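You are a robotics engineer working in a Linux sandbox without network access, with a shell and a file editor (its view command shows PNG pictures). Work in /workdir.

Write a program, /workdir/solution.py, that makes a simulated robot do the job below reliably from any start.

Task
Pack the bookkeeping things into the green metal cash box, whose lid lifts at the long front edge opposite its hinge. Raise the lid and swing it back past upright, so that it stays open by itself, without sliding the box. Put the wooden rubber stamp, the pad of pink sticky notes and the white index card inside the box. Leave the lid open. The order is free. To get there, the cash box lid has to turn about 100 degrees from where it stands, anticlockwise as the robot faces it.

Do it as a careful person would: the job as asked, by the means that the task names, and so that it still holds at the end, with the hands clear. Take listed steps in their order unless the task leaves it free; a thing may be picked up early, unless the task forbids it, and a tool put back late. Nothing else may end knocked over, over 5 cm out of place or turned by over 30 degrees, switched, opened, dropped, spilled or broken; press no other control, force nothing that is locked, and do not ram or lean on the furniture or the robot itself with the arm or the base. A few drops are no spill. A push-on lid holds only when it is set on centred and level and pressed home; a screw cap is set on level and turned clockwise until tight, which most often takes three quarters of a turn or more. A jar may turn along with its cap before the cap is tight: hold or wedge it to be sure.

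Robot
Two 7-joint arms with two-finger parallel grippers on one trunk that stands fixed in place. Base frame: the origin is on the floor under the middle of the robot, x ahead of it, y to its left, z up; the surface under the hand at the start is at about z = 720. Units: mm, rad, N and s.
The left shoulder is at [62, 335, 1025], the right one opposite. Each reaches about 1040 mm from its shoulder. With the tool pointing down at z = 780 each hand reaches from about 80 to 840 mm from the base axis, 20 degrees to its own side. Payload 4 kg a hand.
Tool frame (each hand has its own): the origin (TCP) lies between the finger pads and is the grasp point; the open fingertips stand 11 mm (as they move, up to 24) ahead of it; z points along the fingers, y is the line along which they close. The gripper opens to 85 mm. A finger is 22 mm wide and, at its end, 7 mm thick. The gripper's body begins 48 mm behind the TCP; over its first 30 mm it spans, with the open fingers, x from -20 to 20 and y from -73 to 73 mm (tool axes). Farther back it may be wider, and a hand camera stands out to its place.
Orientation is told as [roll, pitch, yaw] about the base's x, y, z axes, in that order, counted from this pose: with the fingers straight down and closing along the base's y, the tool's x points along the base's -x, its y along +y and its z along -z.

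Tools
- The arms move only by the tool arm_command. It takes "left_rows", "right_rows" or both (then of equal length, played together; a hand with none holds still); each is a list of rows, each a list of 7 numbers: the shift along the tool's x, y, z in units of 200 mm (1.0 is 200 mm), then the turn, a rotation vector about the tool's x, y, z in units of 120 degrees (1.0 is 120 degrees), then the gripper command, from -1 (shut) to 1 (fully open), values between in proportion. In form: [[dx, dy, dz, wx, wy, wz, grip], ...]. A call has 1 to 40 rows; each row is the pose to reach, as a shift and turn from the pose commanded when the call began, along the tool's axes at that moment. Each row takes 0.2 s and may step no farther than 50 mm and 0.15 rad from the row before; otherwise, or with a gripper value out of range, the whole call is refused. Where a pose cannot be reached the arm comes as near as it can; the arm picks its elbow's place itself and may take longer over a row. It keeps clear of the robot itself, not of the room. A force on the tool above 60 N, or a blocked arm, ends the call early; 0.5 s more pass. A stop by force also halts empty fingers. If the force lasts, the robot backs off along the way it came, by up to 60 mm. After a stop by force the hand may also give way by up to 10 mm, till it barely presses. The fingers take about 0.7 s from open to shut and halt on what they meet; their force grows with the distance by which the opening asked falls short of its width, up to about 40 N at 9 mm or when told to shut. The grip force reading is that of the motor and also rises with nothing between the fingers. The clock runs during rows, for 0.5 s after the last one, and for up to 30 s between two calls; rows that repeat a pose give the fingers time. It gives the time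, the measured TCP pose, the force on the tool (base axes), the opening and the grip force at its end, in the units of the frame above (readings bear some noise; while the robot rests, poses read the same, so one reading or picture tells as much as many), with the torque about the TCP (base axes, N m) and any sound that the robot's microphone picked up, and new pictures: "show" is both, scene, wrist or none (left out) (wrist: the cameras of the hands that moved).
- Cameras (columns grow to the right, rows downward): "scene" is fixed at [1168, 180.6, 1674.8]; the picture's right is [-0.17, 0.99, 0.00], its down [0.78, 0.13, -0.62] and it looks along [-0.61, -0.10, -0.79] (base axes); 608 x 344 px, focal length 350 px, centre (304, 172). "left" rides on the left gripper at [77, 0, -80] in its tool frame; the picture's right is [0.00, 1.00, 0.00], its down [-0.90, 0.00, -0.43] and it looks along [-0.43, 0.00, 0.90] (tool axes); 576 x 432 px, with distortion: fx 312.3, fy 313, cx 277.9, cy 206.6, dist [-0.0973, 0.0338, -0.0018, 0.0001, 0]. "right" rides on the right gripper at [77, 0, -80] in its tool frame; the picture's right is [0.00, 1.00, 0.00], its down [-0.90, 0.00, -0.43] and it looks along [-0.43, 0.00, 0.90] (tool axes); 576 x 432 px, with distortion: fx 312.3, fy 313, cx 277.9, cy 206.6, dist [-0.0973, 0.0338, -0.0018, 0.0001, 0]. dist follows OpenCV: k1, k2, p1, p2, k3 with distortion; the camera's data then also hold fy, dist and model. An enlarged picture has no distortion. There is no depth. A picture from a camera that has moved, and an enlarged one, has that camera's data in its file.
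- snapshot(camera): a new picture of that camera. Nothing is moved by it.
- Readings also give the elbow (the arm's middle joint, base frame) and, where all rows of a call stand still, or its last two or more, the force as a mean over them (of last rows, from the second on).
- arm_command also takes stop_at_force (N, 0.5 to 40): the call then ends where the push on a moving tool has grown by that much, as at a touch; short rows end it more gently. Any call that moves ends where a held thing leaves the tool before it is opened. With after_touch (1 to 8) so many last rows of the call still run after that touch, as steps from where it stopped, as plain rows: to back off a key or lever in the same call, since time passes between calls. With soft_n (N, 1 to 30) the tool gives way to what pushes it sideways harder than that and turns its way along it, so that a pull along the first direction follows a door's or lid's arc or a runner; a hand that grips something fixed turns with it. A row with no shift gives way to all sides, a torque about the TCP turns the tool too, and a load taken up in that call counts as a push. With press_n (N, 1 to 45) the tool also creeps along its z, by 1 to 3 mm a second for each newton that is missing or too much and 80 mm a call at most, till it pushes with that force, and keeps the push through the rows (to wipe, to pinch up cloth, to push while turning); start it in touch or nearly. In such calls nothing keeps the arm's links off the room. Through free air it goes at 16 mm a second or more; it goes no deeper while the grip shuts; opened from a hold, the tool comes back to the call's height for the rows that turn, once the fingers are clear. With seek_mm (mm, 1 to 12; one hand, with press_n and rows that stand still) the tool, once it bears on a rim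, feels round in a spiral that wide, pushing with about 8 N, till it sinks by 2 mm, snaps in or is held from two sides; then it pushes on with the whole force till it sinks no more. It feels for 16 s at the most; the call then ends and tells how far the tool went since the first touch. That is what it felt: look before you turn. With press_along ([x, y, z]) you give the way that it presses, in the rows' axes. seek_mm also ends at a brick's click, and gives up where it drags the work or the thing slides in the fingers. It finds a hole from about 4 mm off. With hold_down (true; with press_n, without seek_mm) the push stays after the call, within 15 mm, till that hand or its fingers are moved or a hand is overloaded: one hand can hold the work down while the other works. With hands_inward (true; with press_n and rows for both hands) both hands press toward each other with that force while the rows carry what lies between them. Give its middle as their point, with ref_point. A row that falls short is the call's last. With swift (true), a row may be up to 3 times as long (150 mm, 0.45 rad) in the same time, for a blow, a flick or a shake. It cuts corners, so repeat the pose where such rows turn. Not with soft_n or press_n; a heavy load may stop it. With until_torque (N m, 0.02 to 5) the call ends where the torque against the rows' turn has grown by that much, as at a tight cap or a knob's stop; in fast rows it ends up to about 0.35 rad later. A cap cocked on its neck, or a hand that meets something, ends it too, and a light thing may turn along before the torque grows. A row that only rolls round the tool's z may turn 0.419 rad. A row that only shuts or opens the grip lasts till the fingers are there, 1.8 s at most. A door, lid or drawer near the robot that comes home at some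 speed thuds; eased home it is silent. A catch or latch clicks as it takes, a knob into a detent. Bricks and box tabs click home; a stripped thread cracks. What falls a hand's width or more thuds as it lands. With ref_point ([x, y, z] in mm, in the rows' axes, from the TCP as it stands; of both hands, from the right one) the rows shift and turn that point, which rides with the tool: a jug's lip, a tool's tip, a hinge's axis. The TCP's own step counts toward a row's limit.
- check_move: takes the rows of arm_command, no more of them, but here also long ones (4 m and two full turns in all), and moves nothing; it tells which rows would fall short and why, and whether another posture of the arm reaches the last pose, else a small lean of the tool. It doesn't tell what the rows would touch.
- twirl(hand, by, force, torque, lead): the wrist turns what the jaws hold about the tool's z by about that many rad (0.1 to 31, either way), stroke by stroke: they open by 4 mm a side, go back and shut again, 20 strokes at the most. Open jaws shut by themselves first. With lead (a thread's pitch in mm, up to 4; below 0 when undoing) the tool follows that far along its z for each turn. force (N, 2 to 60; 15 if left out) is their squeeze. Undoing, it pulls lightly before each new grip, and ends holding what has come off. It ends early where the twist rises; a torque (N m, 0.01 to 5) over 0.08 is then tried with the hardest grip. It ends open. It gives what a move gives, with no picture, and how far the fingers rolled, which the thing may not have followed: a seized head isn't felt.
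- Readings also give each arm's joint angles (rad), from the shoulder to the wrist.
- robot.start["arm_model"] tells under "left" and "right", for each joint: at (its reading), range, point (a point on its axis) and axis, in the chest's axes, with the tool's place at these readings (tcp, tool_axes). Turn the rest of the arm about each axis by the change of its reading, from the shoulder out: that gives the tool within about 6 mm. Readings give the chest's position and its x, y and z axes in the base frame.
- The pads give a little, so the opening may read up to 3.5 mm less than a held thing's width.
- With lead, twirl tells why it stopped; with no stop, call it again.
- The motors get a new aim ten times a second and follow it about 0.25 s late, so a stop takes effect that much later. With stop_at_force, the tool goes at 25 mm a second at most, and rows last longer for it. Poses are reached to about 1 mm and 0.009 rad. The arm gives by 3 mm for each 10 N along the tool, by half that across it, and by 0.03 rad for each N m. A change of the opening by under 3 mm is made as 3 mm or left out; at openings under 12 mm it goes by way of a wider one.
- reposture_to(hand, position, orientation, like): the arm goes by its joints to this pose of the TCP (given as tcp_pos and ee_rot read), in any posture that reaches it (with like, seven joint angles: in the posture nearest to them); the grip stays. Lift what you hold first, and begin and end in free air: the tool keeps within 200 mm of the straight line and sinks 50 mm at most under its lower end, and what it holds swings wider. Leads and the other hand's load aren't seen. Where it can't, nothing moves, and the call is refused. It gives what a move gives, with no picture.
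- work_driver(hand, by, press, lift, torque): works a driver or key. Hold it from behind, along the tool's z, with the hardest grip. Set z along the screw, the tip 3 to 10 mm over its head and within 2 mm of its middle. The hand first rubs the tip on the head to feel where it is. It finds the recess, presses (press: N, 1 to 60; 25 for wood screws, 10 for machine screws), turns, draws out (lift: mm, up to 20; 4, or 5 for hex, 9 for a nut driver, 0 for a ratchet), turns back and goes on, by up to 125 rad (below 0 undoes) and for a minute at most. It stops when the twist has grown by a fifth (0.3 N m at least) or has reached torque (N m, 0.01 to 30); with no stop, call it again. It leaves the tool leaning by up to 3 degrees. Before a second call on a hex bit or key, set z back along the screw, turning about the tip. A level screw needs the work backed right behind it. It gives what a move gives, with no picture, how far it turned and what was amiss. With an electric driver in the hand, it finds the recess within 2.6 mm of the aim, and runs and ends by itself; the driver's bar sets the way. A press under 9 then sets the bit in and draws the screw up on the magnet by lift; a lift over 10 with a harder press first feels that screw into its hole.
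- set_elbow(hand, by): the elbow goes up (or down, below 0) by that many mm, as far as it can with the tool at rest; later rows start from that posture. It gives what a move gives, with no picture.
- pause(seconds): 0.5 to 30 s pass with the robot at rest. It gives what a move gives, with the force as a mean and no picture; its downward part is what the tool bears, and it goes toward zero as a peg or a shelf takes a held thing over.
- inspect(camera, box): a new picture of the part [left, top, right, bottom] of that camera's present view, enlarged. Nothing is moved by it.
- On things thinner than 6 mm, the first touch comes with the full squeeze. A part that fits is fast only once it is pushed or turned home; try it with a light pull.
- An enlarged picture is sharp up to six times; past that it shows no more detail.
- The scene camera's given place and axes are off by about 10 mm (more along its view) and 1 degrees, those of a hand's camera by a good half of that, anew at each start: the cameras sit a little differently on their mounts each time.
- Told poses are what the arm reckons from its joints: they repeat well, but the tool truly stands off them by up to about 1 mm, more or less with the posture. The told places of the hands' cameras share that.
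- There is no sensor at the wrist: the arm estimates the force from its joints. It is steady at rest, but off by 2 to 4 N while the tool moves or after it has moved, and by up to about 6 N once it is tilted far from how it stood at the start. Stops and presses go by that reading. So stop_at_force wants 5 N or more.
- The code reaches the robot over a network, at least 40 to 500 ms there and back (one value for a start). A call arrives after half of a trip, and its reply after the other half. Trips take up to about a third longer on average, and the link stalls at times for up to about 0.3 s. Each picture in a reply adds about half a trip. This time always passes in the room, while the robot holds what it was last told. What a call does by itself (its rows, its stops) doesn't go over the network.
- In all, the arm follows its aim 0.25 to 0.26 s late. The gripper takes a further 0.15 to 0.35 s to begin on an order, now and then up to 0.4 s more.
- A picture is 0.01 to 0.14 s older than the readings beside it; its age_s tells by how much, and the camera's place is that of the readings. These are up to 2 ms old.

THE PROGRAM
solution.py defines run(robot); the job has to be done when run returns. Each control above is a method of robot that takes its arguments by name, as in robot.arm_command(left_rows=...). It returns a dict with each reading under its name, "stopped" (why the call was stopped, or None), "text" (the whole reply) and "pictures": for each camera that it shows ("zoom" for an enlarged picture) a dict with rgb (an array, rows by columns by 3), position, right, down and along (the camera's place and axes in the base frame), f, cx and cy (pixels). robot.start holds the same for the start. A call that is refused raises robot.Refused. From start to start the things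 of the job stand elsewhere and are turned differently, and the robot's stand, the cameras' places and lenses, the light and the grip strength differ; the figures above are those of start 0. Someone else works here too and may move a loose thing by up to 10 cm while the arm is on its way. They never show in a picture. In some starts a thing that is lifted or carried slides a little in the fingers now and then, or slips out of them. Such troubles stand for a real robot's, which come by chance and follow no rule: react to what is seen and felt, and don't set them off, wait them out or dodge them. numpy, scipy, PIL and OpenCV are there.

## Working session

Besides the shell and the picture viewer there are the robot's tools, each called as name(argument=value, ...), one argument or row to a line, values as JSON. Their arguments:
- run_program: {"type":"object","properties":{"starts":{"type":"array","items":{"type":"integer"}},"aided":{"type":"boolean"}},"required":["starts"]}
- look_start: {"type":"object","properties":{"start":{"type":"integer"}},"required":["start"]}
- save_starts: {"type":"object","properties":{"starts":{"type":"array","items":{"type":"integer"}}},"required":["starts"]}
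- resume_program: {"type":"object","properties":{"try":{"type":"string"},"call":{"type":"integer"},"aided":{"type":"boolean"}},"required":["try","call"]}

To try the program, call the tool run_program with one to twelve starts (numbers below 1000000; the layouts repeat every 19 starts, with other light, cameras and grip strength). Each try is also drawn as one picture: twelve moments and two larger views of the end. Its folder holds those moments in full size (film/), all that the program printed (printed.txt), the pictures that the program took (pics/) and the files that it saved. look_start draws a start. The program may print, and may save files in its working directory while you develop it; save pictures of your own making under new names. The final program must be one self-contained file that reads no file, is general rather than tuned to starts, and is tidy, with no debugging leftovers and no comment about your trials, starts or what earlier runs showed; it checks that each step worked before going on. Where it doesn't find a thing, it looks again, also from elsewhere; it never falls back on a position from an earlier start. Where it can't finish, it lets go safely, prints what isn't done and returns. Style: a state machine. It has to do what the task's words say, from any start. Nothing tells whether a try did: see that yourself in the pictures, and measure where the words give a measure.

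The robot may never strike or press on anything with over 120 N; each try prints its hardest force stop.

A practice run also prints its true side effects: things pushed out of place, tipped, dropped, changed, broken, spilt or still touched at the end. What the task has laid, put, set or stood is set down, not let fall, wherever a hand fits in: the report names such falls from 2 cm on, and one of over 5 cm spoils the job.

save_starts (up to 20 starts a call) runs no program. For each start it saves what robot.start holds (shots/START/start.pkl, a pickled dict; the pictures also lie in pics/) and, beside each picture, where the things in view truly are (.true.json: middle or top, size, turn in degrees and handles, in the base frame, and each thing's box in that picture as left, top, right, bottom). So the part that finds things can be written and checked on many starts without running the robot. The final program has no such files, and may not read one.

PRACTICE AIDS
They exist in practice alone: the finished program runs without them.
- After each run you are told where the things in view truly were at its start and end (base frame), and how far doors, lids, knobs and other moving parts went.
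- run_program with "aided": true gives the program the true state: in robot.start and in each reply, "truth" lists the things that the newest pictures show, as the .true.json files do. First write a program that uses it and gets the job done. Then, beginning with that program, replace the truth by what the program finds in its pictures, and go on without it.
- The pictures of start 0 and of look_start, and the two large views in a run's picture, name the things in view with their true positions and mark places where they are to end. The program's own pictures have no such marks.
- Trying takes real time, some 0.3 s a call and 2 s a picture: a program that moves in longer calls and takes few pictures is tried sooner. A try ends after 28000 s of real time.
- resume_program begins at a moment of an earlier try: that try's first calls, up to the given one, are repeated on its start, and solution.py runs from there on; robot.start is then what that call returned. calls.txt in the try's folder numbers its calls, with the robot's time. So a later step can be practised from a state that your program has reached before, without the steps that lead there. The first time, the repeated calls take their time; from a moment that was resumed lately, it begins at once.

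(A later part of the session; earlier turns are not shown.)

```bash
cd /workdir && sed -n 1,330p solution.py
```

```text
"""Opens the green cash box and packs the index card, the sticky notes and the stamp into it.

The right hand lifts the lid by its tab and then watches the box; the left hand packs.
Lengths are in mm, angles in rad, places in the base frame unless said otherwise.
"""
import itertools
from collections import Counter
from copy import copy
from dataclasses import dataclass, field, replace
from functools import cache, cached_property

import cv2
import numpy as np
from numpy import radians
from scipy.ndimage import map_coordinates
from scipy.spatial.transform import Rotation

TABLE = 720.0
UP = np.array([0.0, 0.0, 1.0])
FINGERS_DOWN = np.diag([-1.0, 1.0, -1.0])
OPEN = 85.0
CARD, PAD, STAMP = "index card", "sticky-note pad", "rubber stamp"


# ---------------------------------------------------------------- geometry

def unit(vector):
    return np.asarray(vector, float) / np.linalg.norm(vector)


def level(vector):
    return np.asarray(vector, float) * (1, 1, 0)


def at_height(point, z):
    return np.array([point[0], point[1], z], float)


def heading(angle):
    return np.array([np.cos(angle), np.sin(angle), 0.0])


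def bearing(vector):
    return np.arctan2(vector[1], vector[0])


def yaw_of(pose):
    return bearing(pose.axes[:, 0])


def wrapped(angle, period=2 * np.pi):
    return (angle + period / 2) % period - period / 2


def turned(rotation_vector):
    return Rotation.from_rotvec(rotation_vector).as_matrix()


def turn_of(matrix):
    return Rotation.from_matrix(matrix).as_rotvec()


def yawed(angle):
    c, s = np.cos(angle), np.sin(angle)
    return np.array([[c, -s, 0], [s, c, 0], [0, 0, 1.0]])


class Pose:
    """A place and a set of axes (the columns of a rotation matrix)."""

    def __init__(self, place, axes):
        self.place = np.asarray(place, float)
        self.axes = axes

    def __mul__(self, other):
        return Pose(self.out(other.place), self.axes @ other.axes)

    def inverse(self):
        return Pose(-self.place @ self.axes, self.axes.T)

    def out(self, points):
        return np.asarray(points, float) @ self.axes.T + self.place

    def into(self, points):
        return (points - self.place) @ self.axes

    def shifted(self, shift):
        return Pose(self.place + shift, self.axes)

    def backed(self, distance):
        return self.shifted(-self.axes[:, 2] * distance)


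def angle_between(first, second):
    return np.linalg.norm(turn_of(first.axes.T @ second.axes))


def attitude(twist, lean=0.0, toward=0.0):
    """Tool axes: camera side at the bearing twist, then fingers tipped by lean to a bearing."""
    return turned(np.cross(heading(toward), UP) * lean) @ yawed(twist + np.pi) @ FINGERS_DOWN


def swing_and_twist(axes, lowest_twist):
    normal = np.cross(-UP, axes[:, 2])
    size = np.linalg.norm(normal)
    swing = normal / max(size, 1e-9) * np.arctan2(size, -axes[2, 2])
    twist = bearing(turned(-swing) @ axes[:, 0])
    return swing, (twist - lowest_twist) % (2 * np.pi) + lowest_twist


def corners(xs, ys, zs):
    return np.array(list(itertools.product(xs, ys, zs)), float)


def ring(half_x, half_y, radius, z, steps=4):
    """Points round a level rectangle with rounded corners."""
    points = []
    for quarter, (sx, sy) in enumerate([(1, 1), (-1, 1), (-1, -1), (1, -1)]):
        middle = np.array([sx * (half_x - radius), sy * (half_y - radius), z])
        points += [middle + radius * heading((quarter + k / steps) * np.pi / 2) for k in range(steps + 1)]
    return np.array(points)


def discs(profile):
    return np.array([radius * heading(k * np.pi / 10) + z * UP for radius, z in profile for k in range(20)])


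# ---------------------------------------------------------------- shapes

# Each shape is a list of convex parts; its origin is the middle of its underside.
CARD_HALF = np.array([63.5, 38.0])
PAD_HALF, PAD_HEIGHT = 38.0, 10.0
KNOB_RADIUS, KNOB_HEIGHT = 15.5, 62.0
SHAPES = {
    CARD: [corners((-CARD_HALF[0], CARD_HALF[0]), (-CARD_HALF[1], CARD_HALF[1]), (1.5,))],
    PAD: [corners((-PAD_HALF, PAD_HALF), (-PAD_HALF, PAD_HALF), (0, PAD_HEIGHT))],
    STAMP: [np.vstack([ring(30, 13.5, 2, 4, 1), ring(30, 13.5, 2, 18, 1)]),
            discs([(7, 18), (7, 38)]),
            discs([(7, 36)] + [(KNOB_RADIUS * np.cos(a), KNOB_HEIGHT + KNOB_RADIUS * np.sin(a))
                               for a in radians(np.arange(-30, 90, 18))])],
}
# The stamp stands, lies on a long side of its block, or lies on an end of it.
RESTS = {
    CARD: [Pose((0, 0, 0), np.eye(3))],
    PAD: [Pose((0, 0, 0), np.eye(3))],
    STAMP: [Pose((0, 0, 0), np.eye(3)),
            Pose((0, 39, 14.5), turned([radians(89), 0, 0])),
            Pose((-39, 0, 33.5), turned([0, radians(108), 0]))],
}

# The box: x runs from its front to its hinge, y along the hinge to the left.
BOX_HALF = np.array([84.0, 125.0])
BOX_FLOOR, BOX_RIM = 4.0, 53.0
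HINGE = np.array([85.6, 0.0, 54.0])
LID_OPEN = radians(105)
BODY_SHAPE = [np.vstack([ring(76.5, 117.5, 8, 0), ring(83.5, 124, 8, BOX_RIM)])]
RIM_SHAPE = ring(*BOX_HALF - 3, 8, BOX_RIM)
LID_SHAPE = [np.vstack([ring(83.5, 124, 7, 54), ring(81, 122, 6, 76), ring(70, 112, 10, 83)]),
             corners((-90.5, -80), (-34, 34), (56, 64))]


def lid_pose(box, angle):
    axes = turned([0, angle, 0])
    return box * Pose(HINGE - axes @ HINGE, axes)


def box_shape(box, lid_angle):
    lid = lid_pose(box, lid_angle)
    return [box.out(part) for part in BODY_SHAPE] + [lid.out(part) for part in LID_SHAPE]


def fingertip(opening):
    """How far the fingertips stand ahead of the TCP; they ride on links 57 mm long."""
    return np.sqrt(57 ** 2 - (opening / 2 - 5) ** 2) - 31


def finger_shape(opening):
    tip, half = fingertip(opening), opening / 2
    parts = []
    for side in (-1, 1):
        parts.append(corners((-12, 12), (side * (half - 1), side * (half + 14)), (tip + 1, tip - 40)))
        parts.append(np.vstack([corners((-20, 20), (side * (half - 2), side * (half + 33)), (tip - 38,)),
                                corners((-20, 20), (0, side * 75), (-68,))]))
    return parts


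# ---------------------------------------------------------------- seeing

CAMERA_MOUNT = Pose((76.8, 0, -79.6), np.array([[0, -0.9035, -0.4286], [1, 0, 0], [0, -0.4286, 0.9035]]))
MOUNT_SPREAD = np.array([4, 4, 7, 0.009, 0.009, 0.009])
EDGE_STEP = {"green": 0.06, PAD: 0.017, STAMP: 0.1, CARD: 0.025, "dark": 0.2, "pale": 0.1}
# How far a held thing may be off: straight down, along the tool's x, y and z, and about its x and y.
HELD_SPREAD = {PAD: (15, 3, 2, 1, 0.01, 0.3), STAMP: (15, 1, 1, 1, 0.3, 0.3), CARD: (1, 15, 0.1, 15, 0.001, 0.3)}
GLARE = 247
USUAL_TINT = {"green": 0.02, PAD: -0.02, STAMP: 0.15}
WIDEST_GAP = {"green": 14.0, STAMP: 14.0, PAD: 0.0, CARD: 0.0}
LEAST_AND_MOST_AREA = {PAD: (2200, 10000), STAMP: (800, 5000), CARD: (3500, 14000)}


def nudge(error):
    return Pose(error[:3], turned(error[3:]))


class View:
    """A picture, freed of distortion, with its camera's pose and the part that the fingers hide."""

    def __init__(self, picture, mount_error=np.zeros(6), opening=None):
        self.focal = np.array([picture["f"], picture.get("fy", picture["f"])], float)
        self.centre = np.array([picture["cx"], picture["cy"]], float)
        self.rgb = np.ascontiguousarray(picture["rgb"])
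        if picture.get("dist") is not None:
            matrix = np.vstack([np.c_[np.diag(self.focal), self.centre], UP])
            self.rgb = cv2.undistort(self.rgb, matrix, np.array(picture["dist"], float))
        told = Pose(picture["position"], np.array([picture["right"], picture["down"], picture["along"]], float).T)
        self.camera = told * nudge(mount_error)
        self.tool = told * CAMERA_MOUNT.inverse()
        self.clear = np.zeros(self.rgb.shape[:2], bool)
        self.clear[3:-3, 3:-3] = True
        if opening is not None:
            self.clear = self.hiding([self.tool.out(part) for part in finger_shape(opening)], 4).clear

    def pixels(self, points):
        seen = self.camera.into(points)
        return seen[..., :2] / np.maximum(seen[..., 2:], 5) * self.focal + self.centre

    def on_level(self, pixels, z):
        flat = (np.asarray(pixels, float) - self.centre) / self.focal
        rays = np.concatenate([flat, np.ones_like(flat[..., :1])], -1) @ self.camera.axes.T
        return self.camera.place + rays * (z - self.camera.place[2]) / np.minimum(rays[..., 2:], -1e-3)

    def scale(self, point):
        """Pixels per mm at a point."""
        return self.focal[0] / max(self.camera.into(point)[2], 5)

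    def silhouette(self, parts):
        mask = np.zeros(self.clear.shape, np.uint8)
        for part in parts:
            hull = cv2.convexHull(np.clip(self.pixels(part), -4000, 4000).astype(np.float32))
            cv2.fillConvexPoly(mask, np.round(hull * 8).astype(np.int32), 1, shift=3)
        return mask > 0

    def hiding(self, parts, margin=2):
        """The same view without what lies within a margin of a shape."""
        view = copy(self)
        hidden = cv2.dilate(self.silhouette(parts).astype(np.uint8), np.ones((2 * margin + 1,) * 2))
        view.clear = self.clear & (hidden == 0)
        return view

    def sample(self, image, pixels, outside=None):
        mode = "nearest" if outside is None else "constant"
        return map_coordinates(image.astype(np.float32), [pixels[..., 1], pixels[..., 0]],
                               order=1, mode=mode, cval=outside or 0)

    def shows(self, pixels):
        return self.sample(self.clear, pixels, outside=0) > 0.99

    @cached_property
    def cues(self):
        """Images that are high on each thing. Most are ratios of colours, so that shade leaves them alone."""
        smooth = cv2.GaussianBlur(self.rgb.astype(np.float32), (0, 0), 0.8)
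        red, green, blue = np.log(smooth + 12).transpose(2, 0, 1)
        greenness = green - (red + blue) / 2
        return {"green": greenness, "dark": -smooth.max(2) / 100, "pale": smooth.min(2) / 100,
                PAD: np.minimum(red - green, -2 * greenness) / 2, STAMP: red - blue, CARD: blue}

    @cached_property
    def masks(self):
        """Pixels of each thing's colour, judged against the tint of the bright table."""
        cues = self.cues
        brightness = -cues["dark"]
        brightest, clipped = np.percentile(brightness, 97), brightness > 2.52
        pale = (brightness > 0.6 * brightest) & ~clipped & (np.abs(cues["green"] - 0.03) < 0.07) & (cues[STAMP] < 0.5)
        tint = {name: np.median(cues[name][pale]) if pale.sum() > 2000 else usual for name, usual in USUAL_TINT.items()}
        pink = (cues[PAD] > tint[PAD] + np.where(clipped, 0.012, 0.045)) & ((cues[PAD] > 0.004) | (brightness < 2.3))
        white = (cues[STAMP] < tint[STAMP] + 0.15) & (cues["green"] < tint["green"] + 0.1) \
            & (cues[PAD] < max(tint[PAD], 0) + 0.04)
        wooden = cues[STAMP] > tint[STAMP] + np.where(brightness > 0.6 * brightest, 0.27, 0.35)
        green = cues["green"] - tint["green"]
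        masks = {"green": (green > 0.16) & (cues[STAMP] < tint[STAMP] + 0.35),
                 "sheen": green > 0.04,
                 PAD: pink & (cues[STAMP] < tint[STAMP] + 0.3) & (brightness > 0.7),
                 STAMP: wooden & (green < 0.12) & (brightness > 0.4),
                 CARD: white & (brightness > 0.5 * brightest) | (self.rgb.min(2) > 235)}
        return {name: cv2.morphologyEx(mask.astype(np.uint8), cv2.MORPH_OPEN, np.ones((3, 3))) > 0
                for name, mask in masks.items()}

    def blobs(self, name, z, least, most):
        """Patches of a thing's colour whose area, at height z, lies between two sizes: (mask, middle)."""
        gap = max(3, int(WIDEST_GAP[name] * self.scale(self.on_level(self.centre, z))) | 1)
        closed = cv2.morphologyEx((self.masks[name] & self.clear).astype(np.uint8), cv2.MORPH_CLOSE,
                                  cv2.getStructuringElement(cv2.MORPH_ELLIPSE, (gap, gap)))
        count, labels, stats, middles = cv2.connectedComponentsWithStats(closed)
        for label in sorted(range(1, count), key=lambda k: -stats[k, cv2.CC_STAT_AREA]):
            middle = self.on_level(middles[label], z)
            if least < stats[label, cv2.CC_STAT_AREA] / self.scale(middle) ** 2 < most and in_workspace(middle):
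                yield labels == label, middle


def in_workspace(point):
    return 230 < point[0] < 1000 and -520 < point[1] < 620


def find_edges(view, cue, pixels, normals, reach):
    """Along each outward normal, the offset and the height of the cue's steepest drop."""
    offsets = np.arange(-reach - 1, reach + 1.01, 0.5)
    profile = view.sample(view.cues[cue], pixels[:, None] + normals[:, None] * offsets[:, None])
    drop, offsets = profile[:, :-4] - profile[:, 4:], offsets[2:-2]
    best = np.clip((drop * (1 - 0.5 * np.abs(offsets) / reach)).argmax(1), 1, len(offsets) - 2)
    before, peak, after = (drop[np.arange(len(best)), best + k] for k in (-1, 0, 1))
    between = np.clip((after - before) / np.maximum(2 * (2 * peak - before - after), 1e-6), -1, 1)
    return offsets[best] + between / 2, peak


def outline(view, parts):
    """Samples of a shape's outline, as weights on its corner points, and their outward normals."""
    pixels = [view.pixels(part).astype(np.float32) for part in parts]
    hulls = [cv2.convexHull(points, returnPoints=False)[:, 0] for points in pixels]
    firsts = np.cumsum([0] + [len(part) for part in parts])
    weights, normals = [], []
    for index, (points, hull) in enumerate(zip(pixels, hulls)):
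        sides = points[np.roll(hull, -1)] - points[hull]
        lengths = np.linalg.norm(sides, axis=1) + 1e-6
        ends = np.cumsum(lengths)
        count = int(np.clip(ends[-1] / 4, 12, 140))
        for distance in (np.arange(count) + 0.5) * ends[-1] / count:
            side = np.searchsorted(ends, distance)
            rest = (ends[side] - distance) / lengths[side]
            spot = tuple(map(float, points[hull[side]] + sides[side] * (1 - rest)))
            if any(cv2.pointPolygonTest(pixels[k][hulls[k]], spot, True) > -0.5
                   for k in range(len(parts)) if k != index):
```

run_program(
  starts=[6000,6001,6002,6003,6004,6005,6006,6007,6008,6009,6010,6011],
  aided=false,
)

```text
start 6000: the program ran to its end; ended at 337 s after 161 calls; force stops 0; side effects: none; picture: runs/055_start6000/film.png
truly, at the start (base frame, mm): cash box lid middle [553.0, -154.0, 796.0], turned to -0.0 degrees (shut 0.0, open 105.0); rubber stamp middle [457.0, 37.0, 759.0], turned -104.0 degrees; sticky notes middle [565.0, 220.0, 725.0], turned -93.0 degrees; index card middle [776.0, 235.0, 721.0], turned -17.0 degrees
truly, at the end (base frame, mm): cash box lid middle [647.0, -60.0, 854.0], turned to 105.0 degrees (shut 0.0, open 105.0); rubber stamp middle [476.0, -130.0, 763.0], turned -44.0 degrees; cash box top [555.0, -152.0, 724.0], turned -45.0 degrees; sticky notes middle [554.0, -122.0, 729.0], turned 135.0 degrees; index card middle [581.0, -181.0, 732.0], turned -46.0 degrees; cash box middle [555.0, -152.0, 746.0], turned -45.0 degrees
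truly, parts that move: cash box lid turns from 0 (shut) to 105 (open) degrees: -0 at the start, -0 to 105 on the way, 105 at the end
The lid is open and all three things are in the box.

start 6001: the program ran to its end; ended at 283 s after 176 calls; force stops 0; side effects: none; picture: runs/055_start6001/film.png
truly, at the start (base frame, mm): cash box lid middle [483.0, -224.0, 796.0], turned to -0.0 degrees (shut 0.0, open 105.0); rubber stamp middle [535.0, -47.0, 759.0], turned -173.0 degrees; sticky notes middle [577.0, 71.0, 725.0], turned 58.0 degrees; index card middle [728.0, 315.0, 721.0], turned -82.0 degrees; cash box middle [484.0, -223.0, 746.0], turned -45.0 degrees
truly, at the end (base frame, mm): cash box lid middle [576.0, -131.0, 854.0], turned to 105.0 degrees (shut 0.0, open 105.0); rubber stamp middle [407.0, -199.0, 763.0], turned 135.0 degrees; cash box top [484.0, -223.0, 724.0], turned -45.0 degrees; sticky notes middle [485.0, -192.0, 729.0], turned -45.0 degrees; index card middle [511.0, -251.0, 732.0], turned -41.0 degrees; cash box middle [484.0, -223.0, 746.0], turned -45.0 degrees
truly, parts that move: cash box lid turns from 0 (shut) to 105 (open) degrees: -0 at the start, -0 to 105 on the way, 105 at the end
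The lid is open and all three things are in the box.

start 6002: the program ran to its end; ended at 382 s after 247 calls; force stops 0; side effects: none; picture: runs/055_start6002/film.png
truly, at the start (base frame, mm): cash box lid middle [589.0, -189.0, 796.0], turned to -0.0 degrees (shut 0.0, open 105.0); rubber stamp middle [687.0, 30.0, 759.0], turned -134.0 degrees; sticky notes middle [527.0, 45.0, 725.0], turned -130.0 degrees; index card middle [750.0, 277.0, 721.0], turned 9.0 degrees; cash box middle [590.0, -187.0, 746.0], turned -45.0 degrees
truly, at the end (base frame, mm): cash box lid middle [682.0, -95.0, 854.0], turned to 105.0 degrees (shut 0.0, open 105.0); rubber stamp middle [506.0, -170.0, 763.0], turned -50.0 degrees; cash box top [590.0, -187.0, 724.0], turned -45.0 degrees; sticky notes middle [583.0, -150.0, 729.0], turned -46.0 degrees; index card middle [627.0, -229.0, 725.0], turned 41.0 degrees; cash box middle [590.0, -187.0, 746.0], turned -45.0 degrees
truly, parts that move: cash box lid turns from 0 (shut) to 105 (open) degrees: -0 at the start, -0 to 105 on the way, 105 at the end
set_down: stopped in row 13 (left hand): the held thing left the tool; the commanded pose is now the measured one
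The lid is open and all three things are in the box.

start 6003: the program ran to its end; ended at 519 s after 295 calls; force stops 0; side effects: none; picture: runs/055_start6003/film.png
truly, at the start (base frame, mm): cash box lid middle [518.0, -189.0, 796.0], turned to -0.0 degrees (shut 0.0, open 105.0); rubber stamp middle [607.0, 30.0, 759.0], turned -99.0 degrees; sticky notes middle [448.0, 37.0, 725.0], turned -44.0 degrees; index card middle [745.0, 218.0, 721.0], turned -28.0 degrees
truly, at the end (base frame, mm): cash box lid middle [612.0, -96.0, 854.0], turned to 105.0 degrees (shut 0.0, open 105.0); rubber stamp middle [434.0, -172.0, 763.0], turned -49.0 degrees; cash box top [520.0, -187.0, 724.0], turned -45.0 degrees; sticky notes middle [520.0, -157.0, 729.0], turned 45.0 degrees; index card middle [546.0, -217.0, 732.0], turned -47.0 degrees; cash box middle [520.0, -187.0, 746.0], turned -45.0 degrees
truly, parts that move: cash box lid turns from 0 (shut) to 105 (open) degrees: -0 at the start, -0 to 105 on the way, 105 at the end
set_down: stopped in row 9 (left hand): the held thing left the tool; the commanded pose is now the measured one
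set_down: stopped in row 14 (left hand): the held thing left the tool; the commanded pose is now the measured one
grasp: stopped in row 3 (left hand): the held thing left the tool; the commanded pose is now the measured one
The lid is open and all three things are in the box.

start 6004: the program ran to its end; ended at 328 s after 157 calls; force stops 0; side effects: none; picture: runs/055_start6004/film.png
truly, at the start (base frame, mm): cash box lid middle [518.0, -189.0, 796.0], turned to -0.0 degrees (shut 0.0, open 105.0); rubber stamp middle [726.0, 149.0, 759.0], turned -41.0 degrees; sticky notes middle [483.0, 151.0, 725.0], turned -131.0 degrees; index card middle [846.0, 315.0, 721.0], turned 91.0 degrees; cash box middle [520.0, -187.0, 746.0], turned -45.0 degrees
truly, at the end (base frame, mm): cash box lid middle [612.0, -96.0, 854.0], turned to 105.0 degrees (shut 0.0, open 105.0); rubber stamp middle [436.0, -171.0, 763.0], turned -45.0 degrees; cash box top [520.0, -187.0, 724.0], turned -45.0 degrees; sticky notes middle [520.0, -159.0, 729.0], turned 134.0 degrees; index card middle [541.0, -200.0, 734.0], turned 105.0 degrees; cash box middle [520.0, -187.0, 746.0], turned -45.0 degrees
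truly, parts that move: cash box lid turns from 0 (shut) to 105 (open) degrees: -0 at the start, -0 to 105 on the way, 105 at the end
The lid is open and all three things are in the box.

start 6005: the program ran to its end; ended at 337 s after 215 calls; force stops 0; side effects: none; picture: runs/055_start6005/film.png
truly, at the start (base frame, mm): cash box lid middle [483.0, -224.0, 796.0], turned to -0.0 degrees (shut 0.0, open 105.0); rubber stamp middle [594.0, -33.0, 759.0], turned -6.0 degrees; sticky notes middle [491.0, 153.0, 725.0], turned 39.0 degrees; index card middle [636.0, 152.0, 721.0], turned -52.0 degrees; cash box middle [484.0, -223.0, 746.0], turned -45.0 degrees
truly, at the end (base frame, mm): cash box lid middle [576.0, -131.0, 854.0], turned to 105.0 degrees (shut 0.0, open 105.0); rubber stamp middle [405.0, -202.0, 763.0], turned -48.0 degrees; cash box top [484.0, -223.0, 724.0], turned -45.0 degrees; sticky notes middle [484.0, -193.0, 729.0], turned -135.0 degrees; index card middle [506.0, -243.0, 733.0], turned -45.0 degrees; cash box middle [484.0, -223.0, 746.0], turned -45.0 degrees
truly, parts that move: cash box lid turns from 0 (shut) to 105 (open) degrees: -0 at the start, -0 to 105 on the way, 105 at the end
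set_down: stopped in row 5 (left hand): the held thing left the tool; the commanded pose is now the measured one
The lid is open and all three things are in the box.

start 6006: the program ran to its end; ended at 435 s after 238 calls; force stops 0; side effects: none; picture: runs/055_start6006/film.png
truly, at the start (base frame, mm): cash box lid middle [518.0, -260.0, 796.0], turned to -0.0 degrees (shut 0.0, open 105.0); rubber stamp middle [572.0, -101.0, 759.0], turned -137.0 degrees; sticky notes middle [572.0, 150.0, 725.0], turned -73.0 degrees; index card middle [712.0, 271.0, 721.0], turned -43.0 degrees; cash box middle [520.0, -258.0, 746.0], turned -45.0 degrees
truly, at the end (base frame, mm): cash box lid middle [612.0, -166.0, 854.0], turned to 105.0 degrees (shut 0.0, open 105.0); rubber stamp middle [435.0, -214.0, 763.0], turned -135.0 degrees; cash box top [520.0, -258.0, 724.0], turned -45.0 degrees; sticky notes middle [506.0, -229.0, 729.0], turned 135.0 degrees; index card middle [549.0, -280.0, 732.0], turned -46.0 degrees; cash box middle [520.0, -258.0, 746.0], turned -45.0 degrees
truly, parts that move: cash box lid turns from 0 (shut) to 105 (open) degrees: -0 at the start, -0 to 105 on the way, 105 at the end
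lay_card: stopped in row 10 (left hand): the held thing left the tool; the commanded pose is now the measured one
The lid is open and all three things are in the box.

start 6007: the program ran to its end; ended at 251 s after 157 calls; force stops 0; side effects: sticky notes was let fall 3 cm into its place; picture: runs/055_start6007/film.png
truly, at the start (base frame, mm): cash box lid middle [518.0, -189.0, 796.0], turned to -0.0 degrees (shut 0.0, open 105.0); rubber stamp middle [648.0, 11.0, 759.0], turned -39.0 degrees; sticky notes middle [421.0, 64.0, 725.0], turned 20.0 degrees; index card middle [751.0, 205.0, 721.0], turned 115.0 degrees; cash box middle [520.0, -187.0, 746.0], turned -45.0 degrees
truly, at the end (base frame, mm): cash box lid middle [612.0, -95.0, 854.0], turned to 105.0 degrees (shut 0.0, open 105.0); rubber stamp middle [434.0, -176.0, 763.0], turned -43.0 degrees; cash box top [520.0, -187.0, 724.0], turned -45.0 degrees; sticky notes middle [464.0, -113.0, 753.0], turned -45.0 degrees; index card middle [547.0, -216.0, 725.0], turned 135.0 degrees; cash box middle [520.0, -187.0, 746.0], turned -45.0 degrees
truly, parts that move: cash box lid turns from 0 (shut) to 105 (open) degrees: -0 at the start, -0 to 105 on the way, 105 at the end
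set_down: stopped in row 9 (left hand): the held thing left the tool; the commanded pose is now the measured one
The lid is open and all three things are in the box.
The sticky-note pad was not set down: it slipped out of the fingers and fell into the box.

start 6008: the program ran to its end; ended at 300 s after 168 calls; force stops 0; side effects: none; picture: runs/055_start6008/film.png
truly, at the start (base frame, mm): cash box lid middle [554.0, -154.0, 796.0], turned to -0.0 degrees (shut 0.0, open 105.0); rubber stamp middle [712.0, 234.0, 759.0], turned -169.0 degrees; sticky notes middle [549.0, 141.0, 725.0], turned 33.0 degrees; index card middle [841.0, 306.0, 721.0], turned -110.0 degrees; cash box middle [555.0, -152.0, 746.0], turned -45.0 degrees
truly, at the end (base frame, mm): cash box lid middle [647.0, -60.0, 854.0], turned to 105.0 degrees (shut 0.0, open 105.0); rubber stamp middle [480.0, -128.0, 763.0], turned 134.0 degrees; cash box top [555.0, -152.0, 724.0], turned -45.0 degrees; sticky notes middle [547.0, -95.0, 729.0], turned -135.0 degrees; index card middle [606.0, -198.0, 725.0], turned -137.0 degrees; cash box middle [555.0, -152.0, 746.0], turned -45.0 degrees
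truly, parts that move: cash box lid turns from 0 (shut) to 105 (open) degrees: -0 at the start, -0 to 105 on the way, 105 at the end
The lid is open and all three things are in the box.

start 6009: the program ran to its end; ended at 342 s after 205 calls; force stops 0; side effects: none; picture: runs/055_start6009/film.png
truly, at the start (base frame, mm): cash box lid middle [518.0, -189.0, 796.0], turned to -0.0 degrees (shut 0.0, open 105.0); rubber stamp middle [567.0, 228.0, 759.0], turned -156.0 degrees; sticky notes middle [546.0, 7.0, 725.0], turned -95.0 degrees; index card middle [747.0, 331.0, 721.0], turned 102.0 degrees; cash box middle [520.0, -187.0, 746.0], turned -45.0 degrees
truly, at the end (base frame, mm): cash box lid middle [612.0, -95.0, 854.0], turned to 105.0 degrees (shut 0.0, open 105.0); rubber stamp middle [436.0, -172.0, 763.0], turned 135.0 degrees; cash box top [520.0, -187.0, 724.0], turned -45.0 degrees; sticky notes middle [519.0, -158.0, 729.0], turned 135.0 degrees; index card middle [543.0, -222.0, 732.0], turned 137.0 degrees; cash box middle [520.0, -187.0, 746.0], turned -45.0 degrees
truly, parts that move: cash box lid turns from 0 (shut) to 105 (open) degrees: -0 at the start, -0 to 105 on the way, 105 at the end
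grasp: the sticky-note pad is not where it was
The lid is open and all three things are in the box.

start 6010: the program ran to its end; ended at 293 s after 159 calls; force stops 0; side effects: none; picture: runs/055_start6010/film.png
truly, at the start (base frame, mm): cash box lid middle [553.0, -224.0, 796.0], turned to -0.0 degrees (shut 0.0, open 105.0); rubber stamp middle [713.0, 42.0, 759.0], turned -161.0 degrees; sticky notes middle [590.0, 184.0, 725.0], turned -171.0 degrees; index card middle [738.0, 298.0, 721.0], turned 64.0 degrees; cash box middle [555.0, -223.0, 746.0], turned -45.0 degrees
truly, at the end (base frame, mm): cash box lid middle [647.0, -131.0, 854.0], turned to 105.0 degrees (shut 0.0, open 105.0); rubber stamp middle [470.0, -179.0, 763.0], turned -137.0 degrees; cash box top [555.0, -223.0, 724.0], turned -45.0 degrees; sticky notes middle [534.0, -200.0, 729.0], turned 45.0 degrees; index card middle [596.0, -272.0, 725.0], turned 48.0 degrees; cash box middle [555.0, -223.0, 746.0], turned -45.0 degrees
truly, parts that move: cash box lid turns from 0 (shut) to 105 (open) degrees: -0 at the start, -0 to 105 on the way, 105 at the end
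The lid is open and all three things are in the box.

start 6011: the program ran to its end; ended at 273 s after 160 calls; force stops 0; side effects: none; picture: runs/055_start6011/film.png
truly, at the start (base frame, mm): cash box lid middle [483.0, -224.0, 796.0], turned to -0.0 degrees (shut 0.0, open 105.0); rubber stamp middle [705.0, 115.0, 759.0], turned 29.0 degrees; sticky notes middle [468.0, 82.0, 725.0], turned -114.0 degrees; index card middle [610.0, 253.0, 721.0], turned -110.0 degrees
truly, at the end (base frame, mm): cash box lid middle [576.0, -131.0, 854.0], turned to 105.0 degrees (shut 0.0, open 105.0); rubber stamp middle [408.0, -185.0, 763.0], turned 43.0 degrees; cash box top [484.0, -223.0, 724.0], turned -45.0 degrees; sticky notes middle [486.0, -194.0, 729.0], turned 134.0 degrees; index card middle [533.0, -273.0, 725.0], turned -139.0 degrees; cash box middle [484.0, -223.0, 746.0], turned -45.0 degrees
truly, parts that move: cash box lid turns from 0 (shut) to 105 (open) degrees: -0 at the start, -0 to 105 on the way, 105 at the end
The lid is open and all three things are in the box.
```

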